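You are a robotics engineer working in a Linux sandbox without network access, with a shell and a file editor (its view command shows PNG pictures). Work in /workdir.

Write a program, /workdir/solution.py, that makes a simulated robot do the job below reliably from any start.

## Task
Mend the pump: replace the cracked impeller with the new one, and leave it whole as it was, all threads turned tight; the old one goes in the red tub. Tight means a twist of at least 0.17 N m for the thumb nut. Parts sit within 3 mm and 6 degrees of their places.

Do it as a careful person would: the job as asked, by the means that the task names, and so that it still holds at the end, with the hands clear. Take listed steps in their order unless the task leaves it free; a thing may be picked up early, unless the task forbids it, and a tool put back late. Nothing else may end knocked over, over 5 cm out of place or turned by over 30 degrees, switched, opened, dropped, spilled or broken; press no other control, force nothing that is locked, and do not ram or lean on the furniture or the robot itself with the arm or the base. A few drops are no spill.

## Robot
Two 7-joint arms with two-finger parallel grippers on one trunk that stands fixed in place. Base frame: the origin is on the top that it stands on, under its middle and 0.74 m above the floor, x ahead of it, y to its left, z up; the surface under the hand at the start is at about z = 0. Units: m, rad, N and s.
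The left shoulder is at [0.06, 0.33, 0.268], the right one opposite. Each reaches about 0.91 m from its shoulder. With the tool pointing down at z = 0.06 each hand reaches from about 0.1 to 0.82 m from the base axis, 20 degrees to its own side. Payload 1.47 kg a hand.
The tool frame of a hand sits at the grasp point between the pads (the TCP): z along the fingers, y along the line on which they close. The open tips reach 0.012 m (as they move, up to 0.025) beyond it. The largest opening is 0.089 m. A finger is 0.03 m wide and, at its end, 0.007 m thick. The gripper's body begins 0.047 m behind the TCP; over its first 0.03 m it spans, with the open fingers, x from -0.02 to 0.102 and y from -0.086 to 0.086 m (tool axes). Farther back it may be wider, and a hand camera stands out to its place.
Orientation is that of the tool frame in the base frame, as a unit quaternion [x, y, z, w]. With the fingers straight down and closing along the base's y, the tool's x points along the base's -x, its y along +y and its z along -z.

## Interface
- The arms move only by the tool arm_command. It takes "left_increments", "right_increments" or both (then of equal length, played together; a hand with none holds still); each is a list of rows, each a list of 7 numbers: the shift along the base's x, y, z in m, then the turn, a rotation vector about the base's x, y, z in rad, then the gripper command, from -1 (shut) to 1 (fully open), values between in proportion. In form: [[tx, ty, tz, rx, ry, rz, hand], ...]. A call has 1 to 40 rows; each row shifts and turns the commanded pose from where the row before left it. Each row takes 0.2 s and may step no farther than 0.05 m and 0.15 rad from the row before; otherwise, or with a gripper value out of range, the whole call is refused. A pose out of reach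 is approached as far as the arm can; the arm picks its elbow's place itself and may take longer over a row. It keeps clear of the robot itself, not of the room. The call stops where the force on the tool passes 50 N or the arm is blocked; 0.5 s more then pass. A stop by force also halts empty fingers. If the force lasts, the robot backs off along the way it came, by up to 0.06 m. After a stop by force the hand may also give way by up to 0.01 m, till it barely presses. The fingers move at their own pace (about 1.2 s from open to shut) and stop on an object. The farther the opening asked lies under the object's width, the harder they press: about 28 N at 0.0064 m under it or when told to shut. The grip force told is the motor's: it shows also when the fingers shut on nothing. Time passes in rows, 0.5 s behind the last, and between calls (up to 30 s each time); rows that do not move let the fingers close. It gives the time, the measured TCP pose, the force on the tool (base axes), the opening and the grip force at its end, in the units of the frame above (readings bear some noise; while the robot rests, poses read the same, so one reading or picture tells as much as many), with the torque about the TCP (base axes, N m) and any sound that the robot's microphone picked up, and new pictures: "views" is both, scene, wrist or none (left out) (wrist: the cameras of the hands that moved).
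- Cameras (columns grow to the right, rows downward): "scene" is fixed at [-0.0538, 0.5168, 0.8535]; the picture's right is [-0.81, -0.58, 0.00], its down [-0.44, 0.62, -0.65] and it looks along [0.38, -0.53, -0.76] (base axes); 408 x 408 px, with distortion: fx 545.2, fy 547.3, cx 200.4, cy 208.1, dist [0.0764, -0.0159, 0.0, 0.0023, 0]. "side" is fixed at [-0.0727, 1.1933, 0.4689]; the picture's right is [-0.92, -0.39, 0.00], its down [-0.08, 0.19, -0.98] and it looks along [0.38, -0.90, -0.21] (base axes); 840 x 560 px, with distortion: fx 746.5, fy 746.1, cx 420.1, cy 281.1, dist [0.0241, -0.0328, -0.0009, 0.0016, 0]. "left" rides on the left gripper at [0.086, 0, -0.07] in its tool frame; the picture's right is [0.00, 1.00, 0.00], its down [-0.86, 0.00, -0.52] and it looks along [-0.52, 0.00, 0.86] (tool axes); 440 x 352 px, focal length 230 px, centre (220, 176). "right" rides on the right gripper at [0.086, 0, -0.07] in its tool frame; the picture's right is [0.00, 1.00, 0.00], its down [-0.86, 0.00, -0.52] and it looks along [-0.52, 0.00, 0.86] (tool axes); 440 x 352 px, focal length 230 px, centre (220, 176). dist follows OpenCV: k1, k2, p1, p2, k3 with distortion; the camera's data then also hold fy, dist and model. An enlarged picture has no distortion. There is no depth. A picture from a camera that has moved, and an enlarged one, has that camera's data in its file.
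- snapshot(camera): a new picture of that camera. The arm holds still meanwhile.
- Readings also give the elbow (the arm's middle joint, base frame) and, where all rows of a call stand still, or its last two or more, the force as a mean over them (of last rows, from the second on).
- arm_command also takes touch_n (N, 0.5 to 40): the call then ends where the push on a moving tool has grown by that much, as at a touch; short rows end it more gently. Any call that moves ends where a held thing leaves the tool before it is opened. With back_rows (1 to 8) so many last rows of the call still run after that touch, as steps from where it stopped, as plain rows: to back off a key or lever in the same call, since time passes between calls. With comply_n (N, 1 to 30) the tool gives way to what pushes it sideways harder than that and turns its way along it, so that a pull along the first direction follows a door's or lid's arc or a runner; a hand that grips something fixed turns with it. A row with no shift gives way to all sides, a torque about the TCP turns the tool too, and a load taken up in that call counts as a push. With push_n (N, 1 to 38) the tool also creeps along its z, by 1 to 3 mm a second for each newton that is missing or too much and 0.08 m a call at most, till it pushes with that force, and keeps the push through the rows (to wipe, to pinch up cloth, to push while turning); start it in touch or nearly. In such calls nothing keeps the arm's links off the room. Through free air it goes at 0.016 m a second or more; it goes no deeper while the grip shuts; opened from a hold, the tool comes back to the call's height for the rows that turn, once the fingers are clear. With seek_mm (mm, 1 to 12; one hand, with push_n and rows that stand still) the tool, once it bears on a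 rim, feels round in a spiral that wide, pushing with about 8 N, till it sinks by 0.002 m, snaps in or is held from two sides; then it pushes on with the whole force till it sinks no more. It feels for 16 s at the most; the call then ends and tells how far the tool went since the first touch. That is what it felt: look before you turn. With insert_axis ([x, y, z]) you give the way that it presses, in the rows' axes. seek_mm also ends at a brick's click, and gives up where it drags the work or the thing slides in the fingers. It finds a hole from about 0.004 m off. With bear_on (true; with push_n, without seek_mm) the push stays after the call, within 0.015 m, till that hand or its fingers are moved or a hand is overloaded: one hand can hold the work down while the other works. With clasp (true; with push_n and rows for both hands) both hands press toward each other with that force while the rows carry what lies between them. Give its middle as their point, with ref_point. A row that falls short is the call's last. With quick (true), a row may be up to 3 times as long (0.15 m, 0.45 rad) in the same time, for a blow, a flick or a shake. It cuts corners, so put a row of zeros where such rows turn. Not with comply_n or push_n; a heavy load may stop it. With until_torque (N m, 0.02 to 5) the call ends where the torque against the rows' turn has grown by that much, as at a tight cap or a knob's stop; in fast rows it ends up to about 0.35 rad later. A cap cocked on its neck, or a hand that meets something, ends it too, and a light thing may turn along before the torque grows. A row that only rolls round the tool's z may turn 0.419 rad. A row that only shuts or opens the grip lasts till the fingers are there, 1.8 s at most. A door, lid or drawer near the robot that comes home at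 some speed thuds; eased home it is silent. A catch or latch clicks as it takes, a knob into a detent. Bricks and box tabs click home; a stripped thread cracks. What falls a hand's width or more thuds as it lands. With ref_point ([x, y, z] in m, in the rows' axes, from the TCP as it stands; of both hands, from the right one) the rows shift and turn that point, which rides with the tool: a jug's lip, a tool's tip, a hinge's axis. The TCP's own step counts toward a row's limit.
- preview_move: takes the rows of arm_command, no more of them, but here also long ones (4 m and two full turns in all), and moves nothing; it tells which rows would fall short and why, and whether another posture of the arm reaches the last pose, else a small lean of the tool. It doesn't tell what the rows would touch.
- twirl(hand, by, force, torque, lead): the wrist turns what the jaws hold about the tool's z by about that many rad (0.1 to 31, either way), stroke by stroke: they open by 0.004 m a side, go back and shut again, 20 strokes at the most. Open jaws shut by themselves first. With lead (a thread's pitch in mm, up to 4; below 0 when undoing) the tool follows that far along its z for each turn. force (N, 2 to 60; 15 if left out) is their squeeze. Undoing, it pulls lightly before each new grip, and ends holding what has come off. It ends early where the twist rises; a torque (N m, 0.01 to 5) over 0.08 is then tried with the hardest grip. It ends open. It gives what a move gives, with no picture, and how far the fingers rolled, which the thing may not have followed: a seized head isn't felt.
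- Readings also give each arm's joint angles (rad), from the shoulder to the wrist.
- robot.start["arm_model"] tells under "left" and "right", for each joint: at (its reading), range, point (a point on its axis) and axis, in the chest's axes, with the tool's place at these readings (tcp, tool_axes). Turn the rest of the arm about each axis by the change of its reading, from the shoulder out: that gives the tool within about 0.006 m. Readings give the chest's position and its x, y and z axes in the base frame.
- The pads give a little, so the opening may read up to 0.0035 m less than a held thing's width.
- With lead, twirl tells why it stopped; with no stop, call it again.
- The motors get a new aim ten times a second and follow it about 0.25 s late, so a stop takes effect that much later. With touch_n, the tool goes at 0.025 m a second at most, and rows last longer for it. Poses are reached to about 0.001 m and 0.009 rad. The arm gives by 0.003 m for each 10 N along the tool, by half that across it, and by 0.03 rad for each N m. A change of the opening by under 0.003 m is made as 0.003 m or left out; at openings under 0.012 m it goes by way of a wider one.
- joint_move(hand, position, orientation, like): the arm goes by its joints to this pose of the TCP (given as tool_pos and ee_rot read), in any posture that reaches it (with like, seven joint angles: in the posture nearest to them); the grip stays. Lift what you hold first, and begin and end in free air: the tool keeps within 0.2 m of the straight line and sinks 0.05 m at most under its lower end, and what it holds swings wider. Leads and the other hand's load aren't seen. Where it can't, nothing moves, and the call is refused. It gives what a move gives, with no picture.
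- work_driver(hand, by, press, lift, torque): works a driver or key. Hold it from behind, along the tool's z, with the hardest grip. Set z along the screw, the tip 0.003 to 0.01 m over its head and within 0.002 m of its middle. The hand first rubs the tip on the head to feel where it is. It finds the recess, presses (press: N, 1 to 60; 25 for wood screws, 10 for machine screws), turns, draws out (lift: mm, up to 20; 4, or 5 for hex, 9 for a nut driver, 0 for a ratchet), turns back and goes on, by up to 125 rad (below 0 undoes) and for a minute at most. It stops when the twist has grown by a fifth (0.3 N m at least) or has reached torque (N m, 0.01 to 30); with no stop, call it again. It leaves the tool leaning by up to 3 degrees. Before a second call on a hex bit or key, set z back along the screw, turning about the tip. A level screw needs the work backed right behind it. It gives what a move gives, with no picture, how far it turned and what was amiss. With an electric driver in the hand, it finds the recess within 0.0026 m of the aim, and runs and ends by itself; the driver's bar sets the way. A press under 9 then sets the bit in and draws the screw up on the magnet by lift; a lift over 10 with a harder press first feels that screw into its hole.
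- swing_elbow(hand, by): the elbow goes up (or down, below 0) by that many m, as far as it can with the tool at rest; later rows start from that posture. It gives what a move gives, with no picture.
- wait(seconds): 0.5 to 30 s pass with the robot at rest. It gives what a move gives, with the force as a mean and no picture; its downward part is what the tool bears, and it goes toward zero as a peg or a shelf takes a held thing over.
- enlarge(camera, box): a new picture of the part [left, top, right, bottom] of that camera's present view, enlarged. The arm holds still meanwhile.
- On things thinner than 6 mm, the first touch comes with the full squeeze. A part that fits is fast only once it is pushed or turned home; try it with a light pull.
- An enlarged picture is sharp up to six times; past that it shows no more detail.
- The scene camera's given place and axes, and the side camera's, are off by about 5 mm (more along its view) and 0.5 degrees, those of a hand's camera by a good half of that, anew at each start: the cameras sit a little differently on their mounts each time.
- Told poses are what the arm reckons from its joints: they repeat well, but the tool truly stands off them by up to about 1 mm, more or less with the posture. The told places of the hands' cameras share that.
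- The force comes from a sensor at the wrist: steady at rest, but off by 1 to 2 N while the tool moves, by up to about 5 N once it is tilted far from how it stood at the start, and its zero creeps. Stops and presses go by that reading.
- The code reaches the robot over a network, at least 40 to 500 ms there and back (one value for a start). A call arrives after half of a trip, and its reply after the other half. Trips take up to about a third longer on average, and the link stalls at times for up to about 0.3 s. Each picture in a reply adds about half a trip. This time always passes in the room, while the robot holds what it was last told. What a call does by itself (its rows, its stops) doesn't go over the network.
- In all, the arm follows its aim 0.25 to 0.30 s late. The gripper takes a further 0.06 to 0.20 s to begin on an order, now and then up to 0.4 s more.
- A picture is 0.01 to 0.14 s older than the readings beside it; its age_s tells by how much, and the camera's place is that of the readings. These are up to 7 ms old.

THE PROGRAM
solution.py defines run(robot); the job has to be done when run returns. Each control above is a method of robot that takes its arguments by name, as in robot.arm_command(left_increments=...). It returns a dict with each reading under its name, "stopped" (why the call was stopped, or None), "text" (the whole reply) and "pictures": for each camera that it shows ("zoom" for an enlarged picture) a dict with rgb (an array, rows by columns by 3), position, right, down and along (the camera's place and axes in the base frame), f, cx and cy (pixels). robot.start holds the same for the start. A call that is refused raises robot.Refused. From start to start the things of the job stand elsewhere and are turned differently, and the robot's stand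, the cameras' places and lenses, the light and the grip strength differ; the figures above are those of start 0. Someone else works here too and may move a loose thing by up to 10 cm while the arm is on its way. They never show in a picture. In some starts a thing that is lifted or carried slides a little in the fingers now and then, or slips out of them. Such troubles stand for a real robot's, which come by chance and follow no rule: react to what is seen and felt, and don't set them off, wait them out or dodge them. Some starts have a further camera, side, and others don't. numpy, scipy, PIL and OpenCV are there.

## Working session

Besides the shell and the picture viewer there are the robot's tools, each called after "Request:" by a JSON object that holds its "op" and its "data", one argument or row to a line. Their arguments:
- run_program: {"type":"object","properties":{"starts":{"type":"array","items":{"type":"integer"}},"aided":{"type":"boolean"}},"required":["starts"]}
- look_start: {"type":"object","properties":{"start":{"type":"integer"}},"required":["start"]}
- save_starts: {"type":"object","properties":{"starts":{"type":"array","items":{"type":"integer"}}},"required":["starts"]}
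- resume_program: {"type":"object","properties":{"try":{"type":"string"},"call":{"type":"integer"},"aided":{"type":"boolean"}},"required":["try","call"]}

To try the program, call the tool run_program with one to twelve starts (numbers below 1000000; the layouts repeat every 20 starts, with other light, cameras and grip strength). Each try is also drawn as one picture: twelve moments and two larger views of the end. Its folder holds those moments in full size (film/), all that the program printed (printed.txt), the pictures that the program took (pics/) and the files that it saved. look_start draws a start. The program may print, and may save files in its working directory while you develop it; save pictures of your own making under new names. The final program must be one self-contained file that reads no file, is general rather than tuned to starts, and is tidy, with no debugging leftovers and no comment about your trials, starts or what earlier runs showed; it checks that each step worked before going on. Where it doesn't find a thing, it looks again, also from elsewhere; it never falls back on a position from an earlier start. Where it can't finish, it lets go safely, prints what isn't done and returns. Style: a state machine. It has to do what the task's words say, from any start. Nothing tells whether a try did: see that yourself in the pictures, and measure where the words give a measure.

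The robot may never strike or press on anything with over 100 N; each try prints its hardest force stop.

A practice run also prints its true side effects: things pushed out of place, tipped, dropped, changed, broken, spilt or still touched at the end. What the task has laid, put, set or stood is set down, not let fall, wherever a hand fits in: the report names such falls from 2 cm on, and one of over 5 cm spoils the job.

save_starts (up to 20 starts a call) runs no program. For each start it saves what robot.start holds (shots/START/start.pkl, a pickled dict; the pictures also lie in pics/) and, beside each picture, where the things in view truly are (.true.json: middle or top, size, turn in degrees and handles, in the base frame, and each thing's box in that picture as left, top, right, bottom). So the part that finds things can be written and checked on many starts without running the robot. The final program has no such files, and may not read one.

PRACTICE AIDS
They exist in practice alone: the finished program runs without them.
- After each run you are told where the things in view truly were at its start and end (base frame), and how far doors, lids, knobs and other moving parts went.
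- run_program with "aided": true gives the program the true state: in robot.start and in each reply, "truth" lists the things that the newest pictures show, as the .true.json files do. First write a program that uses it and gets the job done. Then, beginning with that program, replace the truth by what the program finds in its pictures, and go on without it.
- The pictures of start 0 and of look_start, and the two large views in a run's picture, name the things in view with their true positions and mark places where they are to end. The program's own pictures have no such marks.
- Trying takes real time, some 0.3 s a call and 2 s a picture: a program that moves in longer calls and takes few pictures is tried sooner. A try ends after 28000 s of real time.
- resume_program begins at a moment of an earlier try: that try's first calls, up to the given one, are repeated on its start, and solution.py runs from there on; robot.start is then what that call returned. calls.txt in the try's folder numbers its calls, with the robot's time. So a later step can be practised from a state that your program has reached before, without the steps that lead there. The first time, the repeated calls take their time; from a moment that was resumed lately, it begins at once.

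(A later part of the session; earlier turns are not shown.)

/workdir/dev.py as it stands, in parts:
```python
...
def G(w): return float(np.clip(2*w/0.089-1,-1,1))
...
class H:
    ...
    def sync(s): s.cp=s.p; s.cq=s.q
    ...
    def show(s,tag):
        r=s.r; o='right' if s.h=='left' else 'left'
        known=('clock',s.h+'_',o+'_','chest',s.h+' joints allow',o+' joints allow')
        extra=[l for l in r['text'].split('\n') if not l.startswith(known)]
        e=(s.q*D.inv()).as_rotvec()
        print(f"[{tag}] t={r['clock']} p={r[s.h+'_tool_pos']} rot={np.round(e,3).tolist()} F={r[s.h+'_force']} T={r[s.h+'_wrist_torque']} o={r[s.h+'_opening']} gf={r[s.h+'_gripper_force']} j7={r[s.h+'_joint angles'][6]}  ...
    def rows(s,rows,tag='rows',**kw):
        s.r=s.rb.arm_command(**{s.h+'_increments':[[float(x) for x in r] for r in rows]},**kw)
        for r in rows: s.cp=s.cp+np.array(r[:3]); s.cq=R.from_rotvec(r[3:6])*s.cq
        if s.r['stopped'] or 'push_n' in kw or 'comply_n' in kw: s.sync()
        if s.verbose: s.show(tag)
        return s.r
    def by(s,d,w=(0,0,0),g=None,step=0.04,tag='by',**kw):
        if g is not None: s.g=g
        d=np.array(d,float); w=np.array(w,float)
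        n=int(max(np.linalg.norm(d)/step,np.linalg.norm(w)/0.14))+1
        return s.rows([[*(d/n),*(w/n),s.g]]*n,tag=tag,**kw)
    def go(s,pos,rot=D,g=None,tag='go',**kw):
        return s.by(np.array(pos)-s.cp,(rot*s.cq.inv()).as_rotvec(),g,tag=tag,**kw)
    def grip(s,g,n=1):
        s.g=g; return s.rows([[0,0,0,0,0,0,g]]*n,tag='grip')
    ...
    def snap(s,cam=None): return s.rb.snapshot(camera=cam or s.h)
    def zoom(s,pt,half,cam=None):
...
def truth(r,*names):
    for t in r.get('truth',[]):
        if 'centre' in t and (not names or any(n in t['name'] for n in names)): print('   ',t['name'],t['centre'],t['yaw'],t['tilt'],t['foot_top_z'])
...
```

View /tmp/b.png

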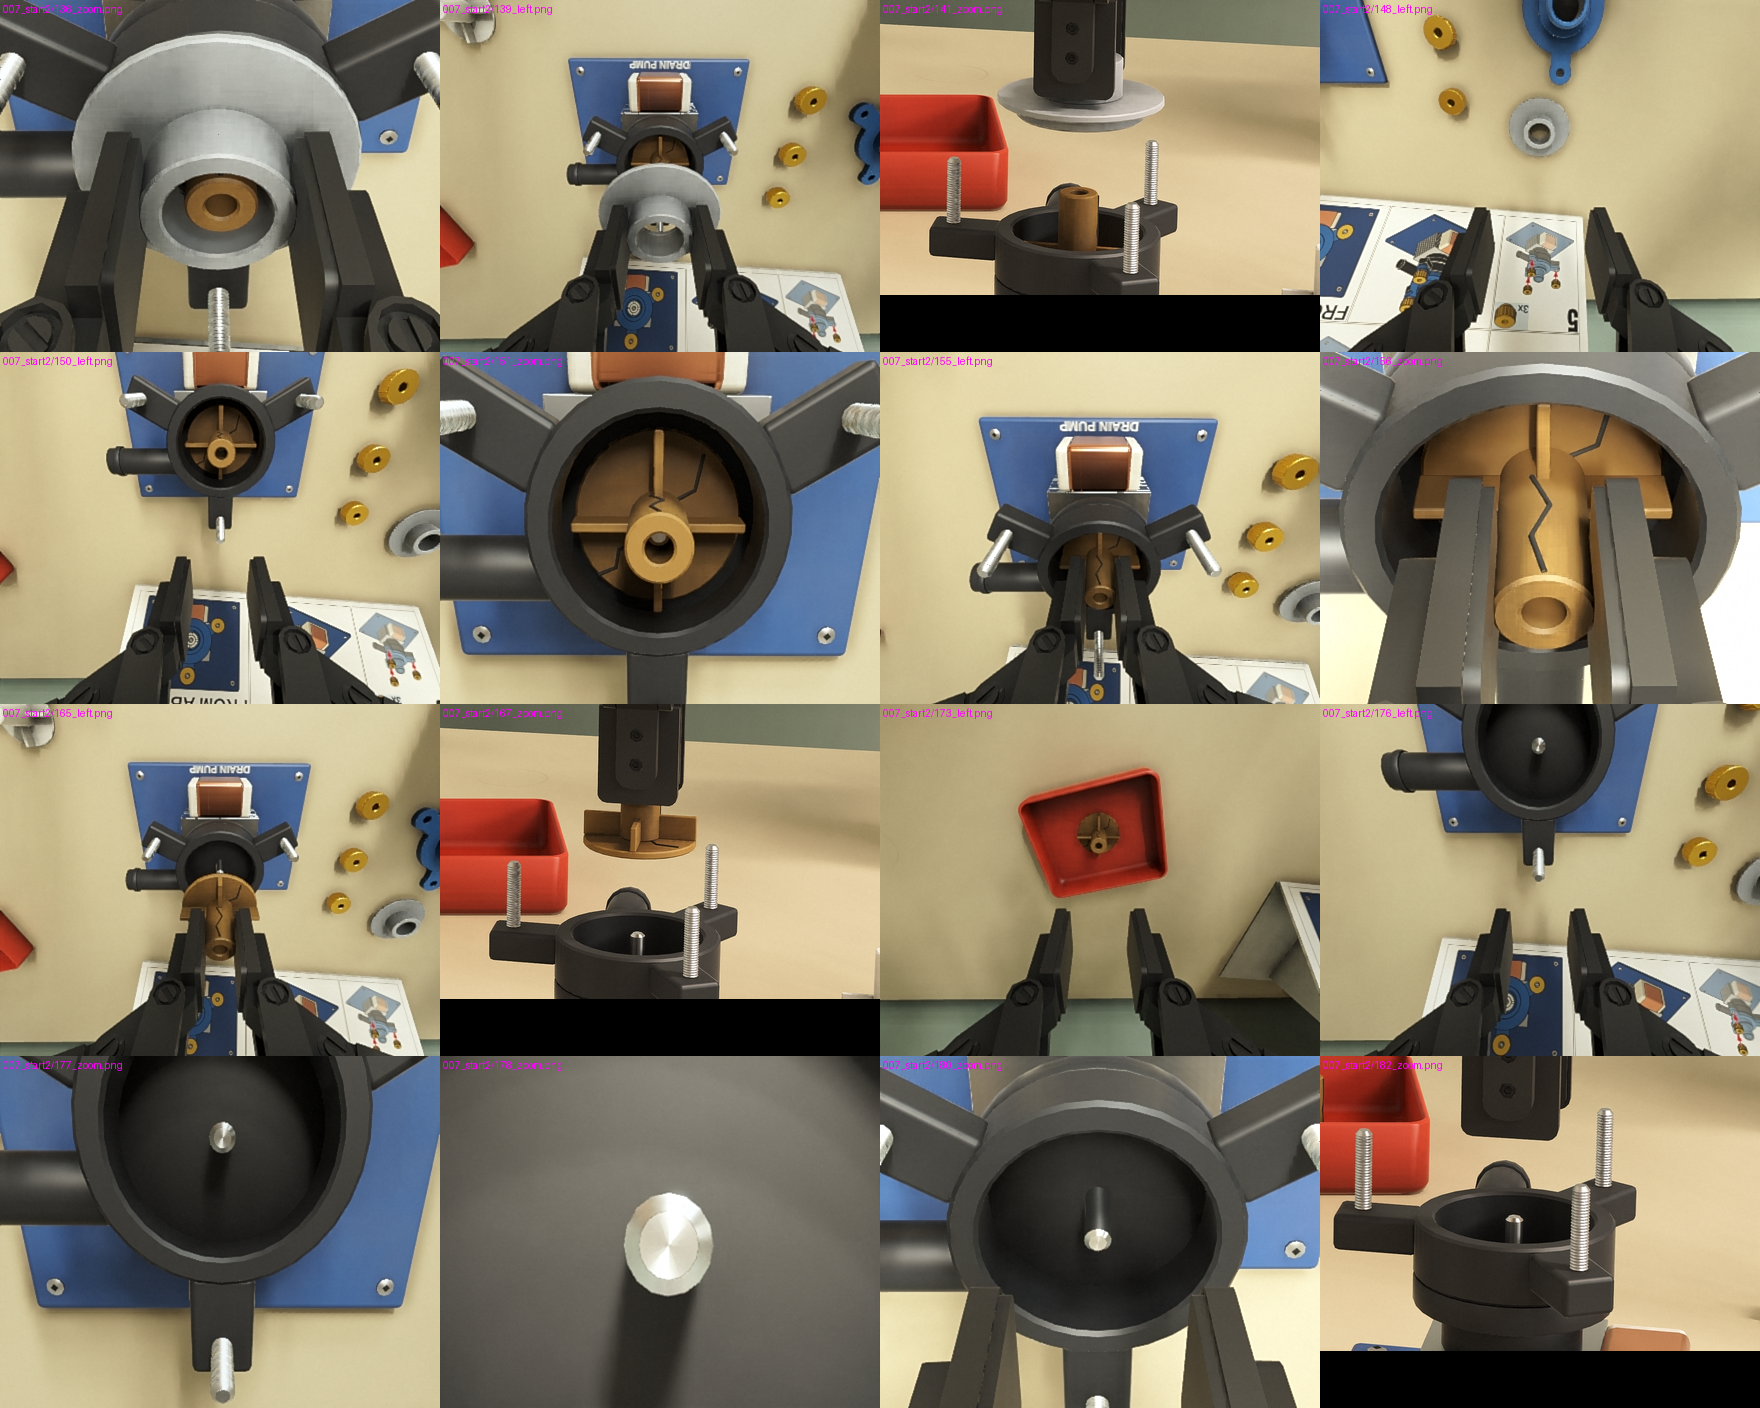

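```bash
cd /workdir; cat >> dev.py <<'E'
def resumed(robot,g,hand='left'):
    L=H.__new__(H); L.rb=robot; L.h=hand; L.g=g; L.verbose=True
    L.r=robot.arm_command(**{hand+'_increments':[[0,0,0,0,0,0,g]]}); L.sync(); return L
def probe(L,x,y,z0,depth,offs,touch=4):
    L.verbose=False
    for dx,dy in offs:
        L.go([x+dx,y+dy,z0])
        p=L.p
        L.by([0,0,-depth],step=0.002,touch_n=touch); L.show('probe %.1f %.1f'%((p[0]-x)*1e3,(p[1]-y)*1e3))
        L.by([0,0,z0-L.p[2]],step=0.01)
    L.verbose=True
E
cat > solution.py <<'E'
import sys; sys.path.insert(0,'/workdir')
from dev import *
def run(robot):
    L=resumed(robot,G(0.03))
    L.verbose=False
    L.go([0.274,0.1,0.18]); L.go([0.17,-0.065,0.18]); L.go([0.17,-0.065,0.046]); L.grip(G(0.008)); L.by([0,0,0.134])
    L.go([0.274,0.1,0.18]); truth(L.snap(),'new'); L.zoom(L.p+[0,0,-0.02],0.03)
    probe(L,0.274,0.1,0.142,0.03,[(0.004,0),(0.003,0),(0.002,0),(0.001,0),(0,0.002),(0,0)])
    L.go([0.274,0.1,0.142]); L.by([0,0,-0.03],step=0.002,touch_n=4); L.grip(G(0.03)); L.by([0,0,0.06]); truth(L.snap(),'new')
    L.verbose=False
    L.go([0.39,0.34,0.18],g=G(0.05)); L.go([0.39,0.34,0.038]); L.grip(G(0.024)); L.by([0,0,0.134]); L.go([0.274,0.1,0.18]); truth(L.snap(),'plate')
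    probe(L,0.274,0.1,0.135,0.02,[(0.004,0),(0.003,0),(0.002,0),(0.001,0),(0,0.002),(0,0)])
    L.go([0.274,0.1,0.135]); L.by([0,0,-0.02],step=0.002,touch_n=4); L.grip(G(0.05)); L.by([0,0,0.06]); truth(L.snap(),'plate')
    L.verbose=False
    L.go([0.281,0.361,0.19],g=G(0.05)); L.go([0.281,0.361,0.049]); L.grip(G(0.022)); L.by([0,0,0.134]); L.go([0.274,0.1,0.18]); truth(L.snap(),'cover')
    probe(L,0.274,0.1,0.17,0.035,[(0.003,0),(0.002,0),(0.001,0),(0,0.002),(0,0)])
    L.go([0.274,0.1,0.17]); L.by([0,0,-0.035],step=0.002,touch_n=4); L.grip(G(0.05)); L.by([0,0,0.06]); truth(L.snap(),'cover')
    L.verbose=False
    L.go([0.24,0.251,0.19],g=G(0.04)); L.go([0.24,0.251,0.029]); L.grip(G(0.021)); L.by([0,0,0.15]); L.go([0.326,0.1,0.18]); truth(L.snap(),'nut')
    probe(L,0.326,0.1,0.15,0.022,[(0.003,0),(0.002,0),(0.001,0),(0,0.002),(0,0)])
    L.go([0.326,0.1,0.15])
    j7=L.r['left_joint angles'][6]
    L.by([0,0,0],[0,0,2.85-j7])
    L.by([0,0,-0.022],step=0.002,touch_n=4)
    gs=G(0.021); go=G(0.033)
    for k in range(9):
        r=L.rows([[0,0,0,0,0,0,gs]]+[[0,0,0,0,0,-0.415,gs]]*14,tag='turn',until_torque=0.08)
        if r['stopped']: break
        L.rows([[0,0,0,0,0,0,go],[0,0,-0.00074,0,0,0,go]]+[[0,0,0,0,0,0.415,go]]*14,tag='back')
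        truth(L.snap(),'nut')
    truth(L.snap(),'nut')
E
```

```text
(no output)
```

Request:
{"op": "resume_program", "data": {
  "try": "007_start2",
  "call": 150,
  "aided": true
}}

```text
start 2: the program ran to its end; ended at 581 s after 134 calls; force stops 0; side effects: none; picture: runs/008_start2/film.png
truly, at the start (base frame, m): new impeller middle [0.17, -0.065, 0.018], turned 0.0 degrees; inlet plate middle [0.274, 0.1, 0.097], turned -90.0 degrees; pump cover middle [0.287, 0.1, 0.116], turned -90.0 degrees; thumb nut middle [0.326, 0.1, 0.11], turned -90.0 degrees; thumb nut middle [0.248, 0.145, 0.11], turned -90.0 degrees; thumb nut middle [0.248, 0.055, 0.11], turned -90.0 degrees; cracked impeller middle [0.274, 0.1, 0.088], turned -90.0 degrees; red tub top [0.415, -0.242, 0.004], turned -77.0 degrees; red tub middle [0.415, -0.242, 0.018], turned -77.0 degrees; leaflet middle [0.595, 0.183, 0.133], turned -96.0 degrees
truly, at the end (base frame, m): new impeller middle [0.274, 0.1, 0.088], turned 0.0 degrees; inlet plate middle [0.274, 0.1, 0.096], turned -81.0 degrees; pump cover middle [0.288, 0.099, 0.116], turned -90.0 degrees; thumb nut middle [0.247, 0.192, 0.014], turned -93.0 degrees; thumb nut middle [0.3, 0.251, 0.009], turned 129.0 degrees; thumb nut middle [0.36, 0.251, 0.009], turned 159.0 degrees; cracked impeller middle [0.415, -0.242, 0.022], turned -90.0 degrees; red tub top [0.415, -0.242, 0.004], turned -77.0 degrees; leaflet middle [0.595, 0.183, 0.133], turned -96.0 degrees; red tub middle [0.415, -0.242, 0.018], turned -77.0 degrees
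=[0.3262, 0.1002, 0.1287] rot=[0.0, -0.004, -1.343] F=[2.8, 0.4, -0.2] T=[0.0, 0.27, -0.04] o=0.0328 gf=0.1 j7=2.527 st= 
    thumb nut [0.247, 0.192, 0.014] -93.0 149 [0.0, 0.029]
    thumb nut [0.3, 0.251, 0.009] 129.0 0 [0.0, 0.018]
    thumb nut [0.36, 0.251, 0.009] 159.0 0 [0.0, 0.018]
[turn] t=543.3 p=[0.3264, 0.0996, 0.1279] rot=[-0.002, 0.002, -0.874] F=[1.5, 0.1, 0.4] T=[-0.03, 0.25, -0.01] o=0.0205 gf=0.0 j7=-2.96 st= 
[back] t=547.8 p=[0.3259, 0.1005, 0.1278] rot=[0.0, -0.002, -1.338] F=[2.1, -0.5, 0.1] T=[0.09, 0.26, -0.02] o=0.0324 gf=0.1 j7=2.543 st= 
    thumb nut [0.247, 0.192, 0.014] -93.0 149 [0.0, 0.029]
    thumb nut [0.3, 0.251, 0.009] 129.0 0 [0.0, 0.018]
    thumb nut [0.36, 0.251, 0.009] 159.0 0 [0.0, 0.018]
[turn] t=552.4 p=[0.3255, 0.1, 0.1271] rot=[0.0, -0.004, -0.874] F=[1.9, 0.0, -0.1] T=[-0.01, 0.29, -0.01] o=0.0205 gf=0.1 j7=-2.958 st= 
[back] t=556.9 p=[0.326, 0.1, 0.1271] rot=[0.002, 0.0, -1.343] F=[2.0, -0.6, -0.1] T=[0.08, 0.21, -0.01] o=0.0324 gf=0.0 j7=2.539 st= 
    thumb nut [0.247, 0.192, 0.014] -93.0 149 [0.0, 0.029]
    thumb nut [0.3, 0.251, 0.009] 129.0 0 [0.0, 0.018]
    thumb nut [0.36, 0.251, 0.009] 159.0 0 [0.0, 0.018]
[turn] t=562.7 p=[0.3255, 0.1001, 0.1267] rot=[0.0, -0.002, -0.874] F=[2.1, 0.0, 0.1] T=[-0.01, 0.33, -0.01] o=0.0205 gf=0.1 j7=-2.965 st= 
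[back] t=567.1 p=[0.3262, 0.1003, 0.1267] rot=[0.002, -0.002, -1.343] F=[2.0, -0.1, -0.2] T=[0.0, 0.31, -0.02] o=0.0324 gf=0.2 j7=2.536 st= 
    thumb nut [0.247, 0.192, 0.014] -93.0 149 [0.0, 0.029]
    thumb nut [0.3, 0.251, 0.009] 129.0 0 [0.0, 0.018]
    thumb nut [0.36, 0.251, 0.009] 159.0 0 [0.0, 0.018]
[turn] t=572.1 p=[0.3253, 0.1, 0.1265] rot=[0.002, -0.002, -0.875] F=[0.9, 0.4, 2.4] T=[0.02, 0.31, -0.03] o=0.0205 gf=0.1 j7=-2.969 st= 
[back] t=576.5 p=[0.3259, 0.1003, 0.1264] rot=[-0.002, 0.0, -1.34] F=[2.7, 1.9, 2.5] T=[-0.04, 0.27, -0.06] o=0.0324 gf=0.0 j7=2.532 st= 
    thumb nut [0.247, 0.192, 0.014] -93.0 149 [0.0, 0.029]
    thumb nut [0.3, 0.251, 0.009] 129.0 0 [0.0, 0.018]
    thumb nut [0.36, 0.251, 0.009] 159.0 0 [0.0, 0.018]
[turn] t=580.6 p=[0.3265, 0.0993, 0.1267] rot=[-0.003, 0.006, 2.696] F=[1.6, 0.1, 1.4] T=[0.02, 0.31, -0.03] o=0.0212 gf=0.1 j7=0.354 st= stopped in row 7 (left hand): the torque grew by the amount asked; the commanded pose is now the measured one
    thumb nut [0.247, 0.192, 0.014] -93.0 149 [0.0, 0.029]
    thumb nut [0.3, 0.251, 0.009] 129.0 0 [0.0, 0.018]
    thumb nut [0.36, 0.251, 0.009] 159.0 0 [0.0, 0.018]
```

```bash
cd /workdir; head -62 runs/008_start2/printed.txt | cut -c1-190 | sed 's/stopped in row/S/; s/(left hand)//; s/j7=[-0-9.]* //' | grep -v "0.251, 0.009"; grep -n "" runs/008_start2/calls.txt | awk '$2>420 && $2<520' | cut -d: -f2 | tr '\n' ';'
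```

```text
    new impeller [0.273, 0.101, 0.152] 0.0 0 [0.134, 0.17]
[probe 3.6 0.0] t=341.8 p=[0.2774, 0.0999, 0.1365] rot=[0.0, 0.002, -0.002] F=[1.5, 0.3, 0.8] T=[-0.01, 0.25, 0.0] o=0.0158 gf=19.1 st= S 6 : touch; 
[probe 3.7 -0.1] t=345.8 p=[0.2773, 0.0999, 0.1365] rot=[0.0, 0.002, -0.002] F=[1.7, 0.0, 0.4] T=[0.02, 0.27, 0.0] o=0.0158 gf=19.0 st= S 5 : touch; 
[probe 1.8 -0.2] t=349.6 p=[0.2759, 0.0997, 0.1364] rot=[0.0, 0.002, -0.002] F=[1.9, -0.1, 0.5] T=[0.06, 0.3, 0.0] o=0.0158 gf=18.5 st= S 5 : touch; 
[probe 0.6 1.0] t=353.6 p=[0.2743, 0.1, 0.1352] rot=[-0.006, -0.006, 0.006] F=[0.9, 0.3, 0.2] T=[-0.04, 0.15, -0.01] o=0.0158 gf=18.5 st= S 6 : touch; 
[probe 0.4 2.0] t=357.7 p=[0.2747, 0.1021, 0.1364] rot=[0.006, -0.004, 0.0] F=[1.8, -0.2, 0.5] T=[0.02, 0.31, -0.01] o=0.0158 gf=19.4 st= S 6 : touch; 
[probe -0.2 0.4] t=363.8 p=[0.2736, 0.0998, 0.1164] rot=[0.004, 0.006, 0.0] F=[1.7, 0.1, 0.1] T=[0.0, 0.29, 0.0] o=0.0158 gf=19.1 st= S 16 : touch; 
[go] t=366.4 p=[0.2736, 0.1001, 0.1421] rot=[-0.002, 0.0, 0.0] F=[1.7, -0.1, -0.2] T=[0.02, 0.29, 0.0] o=0.0158 gf=18.7 st= 
[by] t=370.5 p=[0.2742, 0.1, 0.1163] rot=[-0.002, 0.0, 0.0] F=[1.4, 0.3, 0.5] T=[-0.02, 0.24, 0.0] o=0.0158 gf=19.2 st= S 16 : touch; 
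[grip] t=371.9 p=[0.2741, 0.1, 0.1162] rot=[-0.002, 0.0, 0.0] F=[1.4, 0.0, 0.0] T=[0.0, 0.24, 0.0] o=0.0299 gf=0.0 st= 
[by] t=373.9 p=[0.2742, 0.1001, 0.1761] rot=[-0.002, 0.0, 0.0] F=[1.8, -0.1, -0.3] T=[0.01, 0.3, 0.0] o=0.0299 gf=0.0 st= 
    new impeller [0.274, 0.1, 0.088] 0.0 0 [0.07, 0.106]
    inlet plate [0.274, 0.101, 0.154] -90.0 0 [0.142, 0.167]
[probe 5.1 0.1] t=386.9 p=[0.2791, 0.1004, 0.1344] rot=[-0.002, 0.0, 0.0] F=[2.0, -0.4, 0.6] T=[0.04, 0.31, -0.01] o=0.0335 gf=24.2 st= S 4 : touch; 
[probe 2.1 0.2] t=391.4 p=[0.2759, 0.0998, 0.1243] rot=[-0.002, 0.002, 0.0] F=[0.8, 0.3, 0.2] T=[-0.04, 0.28, 0.0] o=0.0335 gf=23.8 st= S 8 : touch; 
[probe 1.9 -0.1] t=395.8 p=[0.2765, 0.0997, 0.1282] rot=[0.006, -0.004, 0.0] F=[1.5, -0.2, -0.6] T=[0.04, 0.25, 0.0] o=0.0335 gf=23.4 st= S 7 : touch; 
[probe 1.0 0.8] t=399.9 p=[0.2752, 0.1007, 0.1275] rot=[-0.002, 0.0, 0.0] F=[1.5, -0.3, -0.1] T=[0.05, 0.26, -0.01] o=0.0335 gf=24.3 st= S 7 : touch; 
[probe -0.5 2.3] t=403.9 p=[0.2736, 0.1018, 0.1265] rot=[-0.002, 0.0, 0.0] F=[1.3, -0.5, 0.2] T=[0.06, 0.22, -0.01] o=0.0335 gf=23.4 st= S 6 : touch; 
[probe 0.1 -0.2] t=408.9 p=[0.274, 0.0996, 0.1203] rot=[-0.002, 0.0, 0.0] F=[1.8, 0.0, 0.2] T=[-0.04, 0.3, -0.01] o=0.0335 gf=24.0 st= S 11 : touch; 
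[go] t=411.2 p=[0.2736, 0.1, 0.1356] rot=[-0.002, 0.0, 0.0] F=[1.8, 0.0, -0.1] T=[0.0, 0.29, -0.01] o=0.0335 gf=24.7 st= 
[by] t=414.0 p=[0.2737, 0.1004, 0.1203] rot=[-0.002, 0.002, 0.0] F=[1.2, 0.2, 0.8] T=[-0.02, 0.21, 0.0] o=0.0335 gf=23.8 st= S 10 : touch; 
[grip] t=415.4 p=[0.2737, 0.1003, 0.1203] rot=[-0.002, 0.0, 0.0] F=[1.5, 0.0, 0.2] T=[0.0, 0.24, 0.0] o=0.0497 gf=0.0 st= 
[by] t=416.7 p=[0.2744, 0.1002, 0.1811] rot=[-0.004, -0.002, 0.0] F=[1.8, 0.1, -0.3] T=[-0.02, 0.28, 0.0] o=0.0497 gf=0.1 st= 
    inlet plate [0.274, 0.101, 0.097] -82.0 0 [0.084, 0.109]
    pump cover [0.288, 0.101, 0.155] -90.0 0 [0.131, 0.178]
[probe 3.0 -0.2] t=431.7 p=[0.2774, 0.0994, 0.166] rot=[0.004, 0.002, -0.002] F=[1.3, 0.0, 0.4] T=[0.05, 0.19, 0.01] o=0.0299 gf=27.2 st= S 5 : touch; 
[probe 0.9 0.2] t=437.8 p=[0.2745, 0.1007, 0.1422] rot=[0.0, -0.006, -0.002] F=[1.1, -0.2, 0.4] T=[-0.02, 0.3, -0.05] o=0.0299 gf=27.3 st= S 17 : touch; 
[probe 1.5 -0.1] t=442.0 p=[0.2756, 0.0995, 0.1657] rot=[0.006, 0.002, -0.002] F=[1.5, 0.0, -0.4] T=[-0.01, 0.29, -0.01] o=0.0299 gf=26.7 st= S 5 : touch; 
[probe 0.5 2.3] t=445.8 p=[0.2742, 0.1022, 0.166] rot=[-0.008, 0.0, 0.008] F=[1.5, -1.0, -0.1] T=[0.04, 0.26, 0.01] o=0.0299 gf=26.9 st= S 5 : touch; 
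[probe -0.5 0.1] t=452.1 p=[0.2742, 0.0993, 0.1419] rot=[0.006, 0.002, -0.002] F=[1.3, 0.0, 0.5] T=[-0.03, 0.29, -0.02] o=0.0299 gf=26.9 st= S 17 : touch; 
[go] t=454.5 p=[0.2738, 0.1012, 0.1701] rot=[-0.006, 0.0, -0.002] F=[1.3, -0.1, -1.0] T=[0.02, 0.21, -0.01] o=0.0299 gf=26.8 st= 
[by] t=458.6 p=[0.2739, 0.1006, 0.1423] rot=[-0.006, 0.0, -0.002] F=[1.4, -0.1, 0.7] T=[0.03, 0.28, -0.01] o=0.0299 gf=27.2 st= S 17 : touch; 
[grip] t=460.3 p=[0.2739, 0.1006, 0.1422] rot=[-0.006, 0.0, -0.002] F=[1.5, 0.0, 0.2] T=[0.0, 0.25, -0.01] o=0.05 gf=0.0 st= 
[by] t=461.6 p=[0.2741, 0.1012, 0.2023] rot=[-0.008, -0.002, 0.0] F=[1.6, -0.1, -0.1] T=[0.02, 0.26, 0.0] o=0.05 gf=0.0 st= 
    pump cover [0.287, 0.101, 0.116] -90.0 0 [0.093, 0.139]
    thumb nut [0.247, 0.192, 0.014] -93.0 149 [0.0, 0.029]
[probe 2.7 1.0] t=474.9 p=[0.3294, 0.1, 0.1287] rot=[0.004, -0.002, 0.0] F=[2.1, 0.0, -0.5] T=[-0.01, 0.33, -0.01] o=0.0202 gf=0.0 st= 
[probe 2.1 -0.2] t=480.6 p=[0.3278, 0.1002, 0.1289] rot=[0.002, -0.002, 0.0] F=[1.9, -0.3, -0.4] T=[0.03, 0.29, -0.01] o=0.0202 gf=0.1 st= 
[probe 0.7 -0.1] t=486.2 p=[0.3271, 0.1001, 0.1292] rot=[0.002, -0.002, 0.0] F=[1.7, -0.6, 0.0] T=[0.09, 0.28, 0.0] o=0.0202 gf=0.0 st= 
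[probe -0.3 2.4] t=491.9 p=[0.3259, 0.1021, 0.1291] rot=[0.002, -0.002, 0.0] F=[1.8, -0.4, -0.3] T=[0.05, 0.3, -0.01] o=0.0202 gf=0.1 st= 
[probe -0.5 -0.2] t=497.6 p=[0.326, 0.0998, 0.1297] rot=[0.002, -0.002, 0.0] F=[2.0, -0.6, -0.1] T=[0.08, 0.32, -0.01] o=0.0202 gf=0.0 st= 
[go] t=500.0 p=[0.3257, 0.1003, 0.1526] rot=[0.002, -0.004, 0.0] F=[1.9, -0.1, -0.3] T=[0.01, 0.3, -0.01] o=0.0202 gf=0.0 st= 
[by] t=508.0 p=[0.3258, 0.1003, 0.1519] rot=[-0.002, 0.0, -1.343] F=[2.0, -0.1, 0.0] T=[0.0, 0.31, -0.01] o=0.0202 gf=0.0 st= 
[by] t=511.2 p=[0.3259, 0.1002, 0.1305] rot=[-0.002, 0.0, -1.343] F=[1.9, 0.1, -0.1] T=[-0.03, 0.29, -0.01] o=0.0202 gf=0.1 st= 
[turn] t=515.1 p=[0.326, 0.1001, 0.13] rot=[-0.002, 0.0, -0.874] F=[1.7, 0.3, 0.1] T=[-0.05, 0.26, -0.01] o=0.0202 gf=0.1 st= 
[back] t=519.5 p=[0.326, 0.1004, 0.1297] rot=[0.0, 0.0, -1.338] F=[2.7, 1.7, -0.3] T=[-0.1, 0.24, -0.03] o=0.0328 gf=0.2 st= 
    thumb nut [0.247, 0.192, 0.014] -93.0 149 [0.0, 0.029]
[turn] t=524.1 p=[0.3253, 0.0997, 0.1297] rot=[0.0, -0.002, -0.874] F=[1.8, 0.4, 0.0] T=[-0.08, 0.29, -0.01] o=0.0209 gf=0.2 st= 
[back] t=528.5 p=[0.3262, 0.1002, 0.1294] rot=[0.0, 0.0, -1.343] F=[2.3, -0.2, -0.5] T=[0.05, 0.28, -0.01] o=0.0328 gf=0.1 st= 
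    thumb nut [0.247, 0.192, 0.014] -93.0 149 [0.0, 0.029]
[turn] t=533.5 p=[0.3259, 0.1001, 0.129] rot=[0.002, 0.0, -0.875] F=[1.1, 0.2, -0.1] T=[-0.03, 0.19, -0.02] o=0.0209 gf=0.0 st= 
[back] t=537.9 p=[0.3262, 0.1002, 0.1287] rot=[0.0, -0.004, -1.343] F=[2.8, 0.4, -0.2] T=[0.0, 0.27, -0.04] o=0.0328 gf=0.1 st= 
    thumb nut [0.247, 0.192, 0.014] -93.0 149 [0.0, 0.029]
[turn] t=543.3 p=[0.3264, 0.0996, 0.1279] rot=[-0.002, 0.002, -0.874] F=[1.5, 0.1, 0.4] T=[-0.03, 0.25, -0.01] o=0.0205 gf=0.0 st= 
213 420.9 s arm_command;214 423.1 s arm_command;215 424.7 s arm_command;216 427.7 s arm_command;217 428.0 s snapshot;218 429.9 s arm_command;219 431.7 s arm_command;220 432.7 s arm_command;221 433.7 s arm_command;222 437.8 s arm_command;223 439.2 s arm_command;224 440.3 s arm_command;225 442.0 s arm_command;226 443.0 s arm_command;227 444.0 s arm_command;228 445.8 s arm_command;229 446.9 s arm_command;230 447.9 s arm_command;231 452.1 s arm_command;232 453.5 s arm_command;233 454.5 s arm_command;234 458.6 s arm_command;235 460.3 s arm_command;236 461.6 s arm_command;237 461.8 s snapshot;238 463.6 s arm_command;239 465.4 s arm_command;240 467.0 s arm_command;241 468.5 s arm_command;242 470.3 s arm_command;243 470.6 s snapshot;244 471.7 s arm_command;245 474.9 s arm_command;246 476.4 s arm_command;247 477.4 s arm_command;248 480.6 s arm_command;249 482.0 s arm_command;250 483.0 s arm_command;251 486.2 s arm_command;252 487.7 s arm_command;253 488.7 s arm_command;254 491.9 s arm_command;255 493.3 s arm_command;256 494.3 s arm_command;257 497.6 s arm_command;258 499.0 s arm_command;259 500.0 s arm_command;260 508.0 s arm_command;261 511.2 s arm_command;262 515.1 s arm_command;263 519.5 s arm_command;264 519.7 s snapshot;
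```

```bash
cd /workdir; cat > solution.py <<'E'
import sys; sys.path.insert(0,'/workdir')
from dev import *
def run(robot):
    L=resumed(robot,G(0.05))
    L.go([0.24,0.251,0.19],g=G(0.04)); truth(L.snap(),'nut'); L.go([0.24,0.251,0.029]); truth(L.snap(),'nut'); L.grip(G(0.021)); truth(L.snap(),'nut');L.by([0,0,0.15]); truth(L.snap(),'nut');L.go([0.326,0.1,0.18]); truth(L.snap(),'nut')
E
```

```text
(no output)
```

Request:
{"op": "resume_program", "data": {
  "try": "008_start2",
  "call": 237,
  "aided": true
}}

```text
start 2: the program ran to its end; ended at 471 s after 11 calls; force stops 0; side effects: hk pump nut is still touched; picture: runs/009_start2/film.png
truly, at the start (base frame, m): new impeller middle [0.17, -0.065, 0.018], turned 0.0 degrees; inlet plate middle [0.274, 0.1, 0.097], turned -90.0 degrees; pump cover middle [0.287, 0.1, 0.116], turned -90.0 degrees; thumb nut middle [0.326, 0.1, 0.11], turned -90.0 degrees; thumb nut middle [0.248, 0.145, 0.11], turned -90.0 degrees; thumb nut middle [0.248, 0.055, 0.11], turned -90.0 degrees; cracked impeller middle [0.274, 0.1, 0.088], turned -90.0 degrees; red tub top [0.415, -0.242, 0.004], turned -77.0 degrees; red tub middle [0.415, -0.242, 0.018], turned -77.0 degrees; leaflet middle [0.595, 0.183, 0.133], turned -96.0 degrees
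truly, at the end (base frame, m): new impeller middle [0.274, 0.1, 0.088], turned 0.0 degrees; inlet plate middle [0.274, 0.1, 0.1], turned -89.0 degrees; pump cover middle [0.285, 0.099, 0.12], turned -90.0 degrees; thumb nut middle [0.327, 0.1, 0.16], turned 125.0 degrees; thumb nut middle [0.3, 0.251, 0.009], turned 129.0 degrees; thumb nut middle [0.36, 0.251, 0.009], turned 159.0 degrees; cracked impeller middle [0.415, -0.242, 0.022], turned -90.0 degrees; red tub top [0.415, -0.242, 0.004], turned -77.0 degrees; leaflet middle [0.595, 0.183, 0.133], turned -96.0 degrees; red tub middle [0.415, -0.242, 0.018], turned -77.0 degrees
[go] t=461.6 p=[0.2394, 0.2513, 0.1891] rot=[-0.008, -0.002, -0.002] F=[1.3, 0.0, -0.1] T=[0.0, 0.22, 0.0] o=0.04 gf=0.1 j7=-2.164 st= 
    thumb nut [0.24, 0.251, 0.009] 126.0 0 [0.0, 0.018]
    thumb nut [0.3, 0.251, 0.009] 129.0 0 [0.0, 0.018]
    thumb nut [0.36, 0.251, 0.009] 159.0 0 [0.0, 0.018]
[go] t=463.8 p=[0.2394, 0.2516, 0.029] rot=[-0.006, 0.004, 0.0] F=[1.7, -0.2, -0.2] T=[0.04, 0.27, -0.01] o=0.04 gf=0.1 j7=-2.087 st= 
    thumb nut [0.24, 0.251, 0.009] 126.0 0 [0.0, 0.018]
    thumb nut [0.3, 0.251, 0.009] 129.0 0 [0.0, 0.018]
    thumb nut [0.36, 0.251, 0.009] 159.0 0 [0.0, 0.018]
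[grip] t=465.8 p=[0.2396, 0.2515, 0.0291] rot=[-0.006, 0.0, -0.002] F=[1.8, -0.1, 0.2] T=[0.03, 0.29, -0.01] o=0.0245 gf=18.7 j7=-2.087 st= 
    thumb nut [0.24, 0.252, 0.009] 125.0 0 [0.0, 0.018]
    thumb nut [0.3, 0.251, 0.009] 129.0 0 [0.0, 0.018]
    thumb nut [0.36, 0.251, 0.009] 159.0 0 [0.0, 0.018]
[by] t=467.8 p=[0.2398, 0.2509, 0.1787] rot=[-0.006, 0.0, 0.0] F=[1.6, -0.1, -0.9] T=[0.02, 0.24, -0.01] o=0.0245 gf=18.2 j7=-2.161 st= 
    thumb nut [0.24, 0.251, 0.159] 125.0 0 [0.15, 0.168]
    thumb nut [0.3, 0.251, 0.009] 129.0 0 [0.0, 0.018]
    thumb nut [0.36, 0.251, 0.009] 159.0 0 [0.0, 0.018]
[go] t=470.0 p=[0.3262, 0.0997, 0.1797] rot=[-0.004, 0.0, 0.004] F=[1.8, -0.1, 0.1] T=[0.03, 0.26, -0.02] o=0.0245 gf=18.5 j7=-2.082 st= 
    thumb nut [0.327, 0.1, 0.159] 125.0 0 [0.15, 0.168]
    thumb nut [0.3, 0.251, 0.009] 129.0 0 [0.0, 0.018]
    thumb nut [0.36, 0.251, 0.009] 159.0 0 [0.0, 0.018]
```

```bash
cd /workdir; cat > solution.py <<'E'
import sys; sys.path.insert(0,'/workdir')
from dev import *
def run(robot):
    gs=-1; go=G(0.033)
    L=resumed(robot,gs)
    q=L.cq
    L.by([0,0,0.02]); truth(L.snap(),'nut')
    for dx,dy in [(0.003,0),(0.002,0),(0.001,0),(0,0.002),(0,0.001),(-0.001,-0.001)]:
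        L.verbose=False
        L.go([0.326+dx,0.1+dy,0.15],q); p=L.p
        L.by([0,0,-0.022],step=0.002,touch_n=3); L.show('probe %.1f %.1f'%((p[0]-0.326)*1e3,(p[1]-0.1)*1e3))
        L.by([0,0,0.15-L.p[2]],step=0.01)
    L.verbose=True
    L.go([0.326+0.002,0.1,0.15],q)
    L.by([0,0,-0.022],step=0.002,touch_n=3)
    L.rows([[0,0,0,0,0,0,gs]]*3,push_n=5,seek_mm=3)
    print(L.r.keys())
    truth(L.snap(),'nut')
    for k in range(9):
        r=L.rows([[0,0,0,0,0,0,gs]]+[[0,0,0,0,0,-0.415,gs]]*13,tag='turn',until_torque=0.08)
        if r['stopped']: break
        L.rows([[0,0,0,0,0,0,go],[0,0,-0.0007,0,0,0,go]]+[[0,0,0,0,0,0.415,go]]*13,tag='back')
        if k<2: truth(L.snap(),'nut')
    truth(L.snap(),'nut')
    L.rows([[0,0,0,0,0,0,go]]+[[0,0,0,0,0,0.4,go]]*3,tag='back')
    L.grip(-1)
    for k in range(14):
        L.rows([[0,0,0,0,0,-0.04,gs]],tag='t')
        if k%4==3: truth(L.snap(),'nut')
E
```

```text
(no output)
```

Request:
{"op": "resume_program", "data": {
  "try": "005_start2",
  "call": 29,
  "aided": true
}}

```text
start 2: the program ran to its end; ended at 209 s after 60 calls; force stops 0; side effects: hk pump nut is still touched; picture: runs/010_start2/film.png
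truly, at the start (base frame, m): new impeller middle [0.17, -0.065, 0.018], turned 0.0 degrees; inlet plate middle [0.274, 0.1, 0.097], turned -90.0 degrees; pump cover middle [0.287, 0.1, 0.116], turned -90.0 degrees; thumb nut middle [0.326, 0.1, 0.11], turned -90.0 degrees; thumb nut middle [0.248, 0.145, 0.11], turned -90.0 degrees; thumb nut middle [0.248, 0.055, 0.11], turned -90.0 degrees; cracked impeller middle [0.274, 0.1, 0.088], turned -90.0 degrees; red tub top [0.415, -0.242, 0.004], turned -77.0 degrees; red tub middle [0.415, -0.242, 0.018], turned -77.0 degrees; leaflet middle [0.595, 0.183, 0.133], turned -96.0 degrees
truly, at the end (base frame, m): new impeller middle [0.17, -0.065, 0.018], turned 0.0 degrees; inlet plate middle [0.274, 0.1, 0.097], turned -90.0 degrees; pump cover middle [0.287, 0.1, 0.116], turned -90.0 degrees; thumb nut middle [0.326, 0.1, 0.11], turned -152.0 degrees; thumb nut middle [0.248, 0.145, 0.11], turned -90.0 degrees; thumb nut middle [0.248, 0.055, 0.11], turned -90.0 degrees; red tub top [0.415, -0.242, 0.004], turned -77.0 degrees; leaflet middle [0.595, 0.183, 0.133], turned -96.0 degrees; red tub middle [0.415, -0.242, 0.018], turned -77.0 degrees
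 -0.9, 0.4] T=[0.09, 0.15, 0.06] o=0.0245 gf=28.0 j7=-1.201 st= 
[t] t=194.6 p=[0.326, 0.0999, 0.1318] rot=[-0.004, 0.0, 1.126] F=[4.4, -2.9, 0.3] T=[0.1, 0.21, 0.08] o=0.0245 gf=28.3 j7=-1.239 st= 
[t] t=195.6 p=[0.326, 0.0999, 0.1318] rot=[-0.004, 0.0, 1.091] F=[4.5, -2.8, 0.2] T=[0.13, 0.2, 0.09] o=0.0245 gf=27.7 j7=-1.274 st= 
[t] t=196.6 p=[0.326, 0.0999, 0.1318] rot=[-0.004, 0.0, 1.047] F=[4.6, -2.6, 0.2] T=[0.04, 0.22, 0.12] o=0.0245 gf=28.0 j7=-1.316 st= 
[t] t=197.6 p=[0.326, 0.0999, 0.1318] rot=[-0.004, 0.0, 1.006] F=[4.3, -3.1, 0.0] T=[0.14, 0.15, 0.14] o=0.0245 gf=27.8 j7=-1.354 st= 
    thumb nut [0.326, 0.1, 0.11] -135.0 0 [0.101, 0.119]
    thumb nut [0.248, 0.145, 0.11] -90.0 0 [0.101, 0.119]
    thumb nut [0.248, 0.055, 0.11] -90.0 0 [0.101, 0.119]
[t] t=199.0 p=[0.326, 0.0999, 0.1318] rot=[-0.004, -0.002, 0.968] F=[4.4, -2.9, 0.1] T=[0.03, 0.23, 0.14] o=0.0245 gf=28.3 j7=-1.393 st= 
[t] t=200.0 p=[0.326, 0.0999, 0.1318] rot=[-0.004, -0.002, 0.931] F=[4.2, -3.0, 0.3] T=[0.08, 0.2, 0.18] o=0.0245 gf=27.6 j7=-1.428 st= 
[t] t=201.1 p=[0.326, 0.0999, 0.1318] rot=[-0.004, -0.002, 0.889] F=[3.8, -2.8, 0.2] T=[0.1, 0.2, 0.22] o=0.0245 gf=28.0 j7=-1.468 st= 
[t] t=202.1 p=[0.326, 0.0999, 0.1318] rot=[-0.002, -0.004, 0.854] F=[3.8, -2.9, -0.1] T=[0.07, 0.22, 0.25] o=0.0245 gf=27.6 j7=-1.501 st= 
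    thumb nut [0.326, 0.1, 0.11] -144.0 0 [0.101, 0.119]
    thumb nut [0.248, 0.145, 0.11] -90.0 0 [0.101, 0.119]
    thumb nut [0.248, 0.055, 0.11] -90.0 0 [0.101, 0.119]
[t] t=203.5 p=[0.326, 0.0998, 0.1318] rot=[-0.002, -0.004, 0.812] F=[4.3, -3.0, 0.6] T=[0.09, 0.23, 0.26] o=0.0245 gf=27.9 j7=-1.539 st= 
[t] t=204.5 p=[0.326, 0.0998, 0.1317] rot=[-0.002, -0.004, 0.773] F=[4.2, -2.9, 0.6] T=[0.07, 0.18, 0.32] o=0.0245 gf=28.3 j7=-1.576 st= 
[t] t=205.5 p=[0.326, 0.0998, 0.1317] rot=[-0.002, -0.004, 0.737] F=[4.2, -2.9, 0.2] T=[0.12, 0.21, 0.34] o=0.0245 gf=27.7 j7=-1.611 st= 
[t] t=206.5 p=[0.326, 0.0999, 0.1317] rot=[-0.006, -0.006, 0.696] F=[5.4, -0.7, 0.6] T=[0.1, 0.16, 0.35] o=0.0245 gf=27.9 j7=-1.649 st= 
    thumb nut [0.326, 0.1, 0.11] -152.0 0 [0.101, 0.119]
    thumb nut [0.248, 0.145, 0.11] -90.0 0 [0.101, 0.119]
    thumb nut [0.248, 0.055, 0.11] -90.0 0 [0.101, 0.119]
[t] t=207.9 p=[0.3257, 0.0997, 0.1317] rot=[-0.006, -0.006, 0.66] F=[3.4, -2.0, 0.4] T=[-0.1, 0.06, 0.31] o=0.0245 gf=27.9 j7=-1.684 st= 
[t] t=208.9 p=[0.3258, 0.0999, 0.1317] rot=[-0.008, -0.006, 0.618] F=[3.8, -2.2, 0.5] T=[0.07, 0.17, 0.29] o=0.0248 gf=28.2 j7=-1.728 st=
```

```bash
cd /workdir; cat runs/010_start2/printed.txt | sed 's/stopped in row/S/; s/(left hand)//; s/j7=[-0-9.]* //' | grep -v "\[0.248" | cut -c1-260 | head -40
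```

```text
[by] t=84.8 p=[0.3258, 0.1, 0.1596] rot=[-0.002, 0.0, -1.389] F=[0.5, -0.5, -0.5] T=[0.08, 0.07, -0.01] o=0.0245 gf=27.3 st= 
    thumb nut [0.326, 0.1, 0.138] -138.0 0 [0.129, 0.147]
[probe 3.0 -0.1] t=87.7 p=[0.329, 0.0998, 0.1475] rot=[-0.002, 0.0, -1.389] F=[0.5, -0.3, 0.8] T=[0.03, 0.06, 0.0] o=0.0245 gf=27.7 st= S 4 : touch; 
[probe 2.3 0.6] t=91.3 p=[0.3277, 0.0995, 0.1471] rot=[-0.002, 0.0, -1.389] F=[0.4, 0.4, 0.6] T=[0.03, 0.11, -0.01] o=0.0245 gf=27.5 st= S 4 : touch; 
[probe 1.5 0.7] t=95.0 p=[0.3274, 0.1003, 0.1466] rot=[-0.002, 0.0, -1.389] F=[-0.3, -0.5, 0.4] T=[0.01, 0.09, 0.0] o=0.0245 gf=27.6 st= S 4 : touch; 
[probe -0.3 1.8] t=98.7 p=[0.3262, 0.101, 0.1462] rot=[-0.002, 0.0, -1.389] F=[0.9, -1.2, 0.4] T=[-0.01, 0.11, -0.02] o=0.0245 gf=27.2 st= S 5 : touch; 
[probe -0.2 2.2] t=102.5 p=[0.3262, 0.1014, 0.1468] rot=[-0.002, 0.0, -1.389] F=[0.6, -0.8, 0.1] T=[-0.04, 0.1, 0.0] o=0.0245 gf=27.3 st= S 5 : touch; 
[probe -1.4 -0.2] t=106.1 p=[0.3257, 0.1001, 0.1457] rot=[-0.002, 0.0, -1.389] F=[1.5, 0.6, -0.4] T=[0.01, 0.09, 0.0] o=0.0245 gf=27.7 st= S 4 : touch; 
[go] t=108.2 p=[0.3271, 0.0999, 0.1503] rot=[-0.002, 0.0, -1.389] F=[0.8, 0.0, -0.4] T=[0.01, 0.12, -0.01] o=0.0245 gf=26.9 st= 
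[by] t=110.8 p=[0.3263, 0.1001, 0.1375] rot=[-0.002, 0.0, -1.389] F=[0.6, -0.1, 0.5] T=[0.04, 0.14, -0.02] o=0.0241 gf=26.6 st= S 9 : touch; 
[rows] t=126.2 p=[0.3261, 0.1006, 0.1372] rot=[-0.002, -0.002, -1.35] F=[1.7, -0.6, 0.7] T=[0.03, 0.25, 0.0] o=0.023 gf=25.0 st= the left tool went since the first touch: [-0.0002, 0.0006, -0.0003] | S 3 : it sank and bears again, or is held from two sides; th
dict_keys(['stopped', 'text', 'clock', 'left_tool_pos', 'left_ee_rot', 'left_force', 'left_mean force', 'left_wrist_torque', 'left_opening', 'left_gripper_force', 'left_joint angles', 'left_elbow', 'right_tool_pos', 'right_ee_rot', 'right_force', 'right_mean f
    thumb nut [0.326, 0.1, 0.116] -144.0 0 [0.107, 0.125]
[turn] t=130.6 p=[0.3253, 0.1001, 0.1364] rot=[-0.006, -0.004, -0.468] F=[0.5, -3.2, -1.7] T=[0.02, 0.16, 0.02] o=0.023 gf=25.6 st= 
[back] t=134.6 p=[0.3264, 0.1001, 0.1373] rot=[0.0, -0.004, -1.35] F=[1.0, -0.4, 0.1] T=[0.07, 0.16, -0.01] o=0.0335 gf=0.0 st= 
    thumb nut [0.326, 0.1, 0.115] -94.0 0 [0.106, 0.124]
[turn] t=140.8 p=[0.3261, 0.0998, 0.1359] rot=[-0.006, -0.008, -0.471] F=[3.6, -5.6, 0.1] T=[0.03, 0.23, 0.02] o=0.023 gf=28.1 st= 
[back] t=145.7 p=[0.3263, 0.1011, 0.1355] rot=[-0.002, -0.006, -1.348] F=[0.7, -0.4, 0.2] T=[0.08, 0.11, -0.01] o=0.0324 gf=0.1 st= 
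    thumb nut [0.326, 0.1, 0.114] -47.0 0 [0.105, 0.123]
[turn] t=151.7 p=[0.3257, 0.0999, 0.1354] rot=[-0.004, -0.004, -0.468] F=[-0.6, -3.0, 0.4] T=[0.04, 0.18, 0.02] o=0.023 gf=27.8 st= 
[back] t=155.9 p=[0.3259, 0.1007, 0.1348] rot=[-0.006, -0.004, -1.347] F=[0.8, -0.5, 0.2] T=[0.08, 0.12, 0.0] o=0.0324 gf=0.1 st= 
[turn] t=161.1 p=[0.3255, 0.1001, 0.1337] rot=[-0.002, -0.002, -0.47] F=[0.3, -3.6, 0.1] T=[0.04, 0.13, 0.02] o=0.0241 gf=27.6 st= 
[back] t=165.3 p=[0.3259, 0.101, 0.134] rot=[-0.004, -0.004, -1.35] F=[0.8, -0.2, -0.4] T=[0.03, 0.13, 0.0] o=0.0328 gf=0.1 st= 
[turn] t=170.8 p=[0.3251, 0.1004, 0.1335] rot=[-0.004, -0.002, -0.468] F=[0.7, -3.7, -0.3] T=[0.05, 0.2, 0.02] o=0.0245 gf=28.2 st= 
[back] t=174.8 p=[0.326, 0.1004, 0.1335] rot=[-0.006, -0.009, -1.351] F=[1.3, -0.4, 0.4] T=[0.05, 0.2, 0.0] o=0.0335 gf=0.0 st= 
[turn] t=180.5 p=[0.3254, 0.1002, 0.1326] rot=[-0.004, -0.004, -0.47] F=[-0.2, -4.1, 0.1] T=[0.05, 0.14, 0.02] o=0.0248 gf=28.1 st= 
[back] t=184.5 p=[0.3263, 0.1005, 0.1332] rot=[-0.004, -0.002, -1.347] F=[1.4, -0.4, 0.2] T=[0.06, 0.19, -0.01] o=0.0328 gf=0.1 st= 
[turn] t=189.9 p=[0.3255, 0.0999, 0.1319] rot=[-0.004, -0.002, -0.038] F=[0.2, 0.7, 2.6] T=[0.04, 0.19, -0.05] o=0.0245 gf=28.2 st= S 14 : the torque grew by the amount asked; the commanded pose is now the measured one
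    thumb nut [0.326, 0.1, 0.11] -126.0 0 [0.101, 0.119]
[back] t=192.1 p=[0.3256, 0.1, 0.1317] rot=[-0.002, 0.0, 1.168] F=[1.2, -0.3, 0.2] T=[0.04, 0.2, 0.01] o=0.0335 gf=0.1 st= 
[grip] t=193.5 p=[0.326, 0.0999, 0.1318] rot=[-0.004, 0.0, 1.167] F=[2.9, -0.9, 0.4] T=[0.09, 0.15, 0.06] o=0.0245 gf=28.0 st= 
[t] t=194.6 p=[0.326, 0.0999, 0.1318] rot=[-0.004, 0.0, 1.126] F=[4.4, -2.9, 0.3] T=[0.1, 0.21, 0.08] o=0.0245 gf=28.3 st= 
[t] t=195.6 p=[0.326, 0.0999, 0.1318] rot=[-0.004, 0.0, 1.091] F=[4.5, -2.8, 0.2] T=[0.13, 0.2, 0.09] o=0.0245 gf=27.7 st= 
[t] t=196.6 p=[0.326, 0.0999, 0.1318] rot=[-0.004, 0.0, 1.047] F=[4.6, -2.6, 0.2] T=[0.04, 0.22, 0.12] o=0.0245 gf=28.0 st= 
[t] t=197.6 p=[0.326, 0.0999, 0.1318] rot=[-0.004, 0.0, 1.006] F=[4.3, -3.1, 0.0] T=[0.14, 0.15, 0.14] o=0.0245 gf=27.8 st= 
    thumb nut [0.326, 0.1, 0.11] -135.0 0 [0.101, 0.119]
[t] t=199.0 p=[0.326, 0.0999, 0.1318] rot=[-0.004, -0.002, 0.968] F=[4.4, -2.9, 0.1] T=[0.03, 0.23, 0.14] o=0.0245 gf=28.3 st= 
[t] t=200.0 p=[0.326, 0.0999, 0.1318] rot=[-0.004, -0.002, 0.931] F=[4.2, -3.0, 0.3] T=[0.08, 0.2, 0.18] o=0.0245 gf=27.6 st= 
[t] t=201.1 p=[0.326, 0.0999, 0.1318] rot=[-0.004, -0.002, 0.889] F=[3.8, -2.8, 0.2] T=[0.1, 0.2, 0.22] o=0.0245 gf=28.0 st= 
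[t] t=202.1 p=[0.326, 0.0999, 0.1318] rot=[-0.002, -0.004, 0.854] F=[3.8, -2.9, -0.1] T=[0.07, 0.22, 0.25] o=0.0245 gf=27.6 st= 
```

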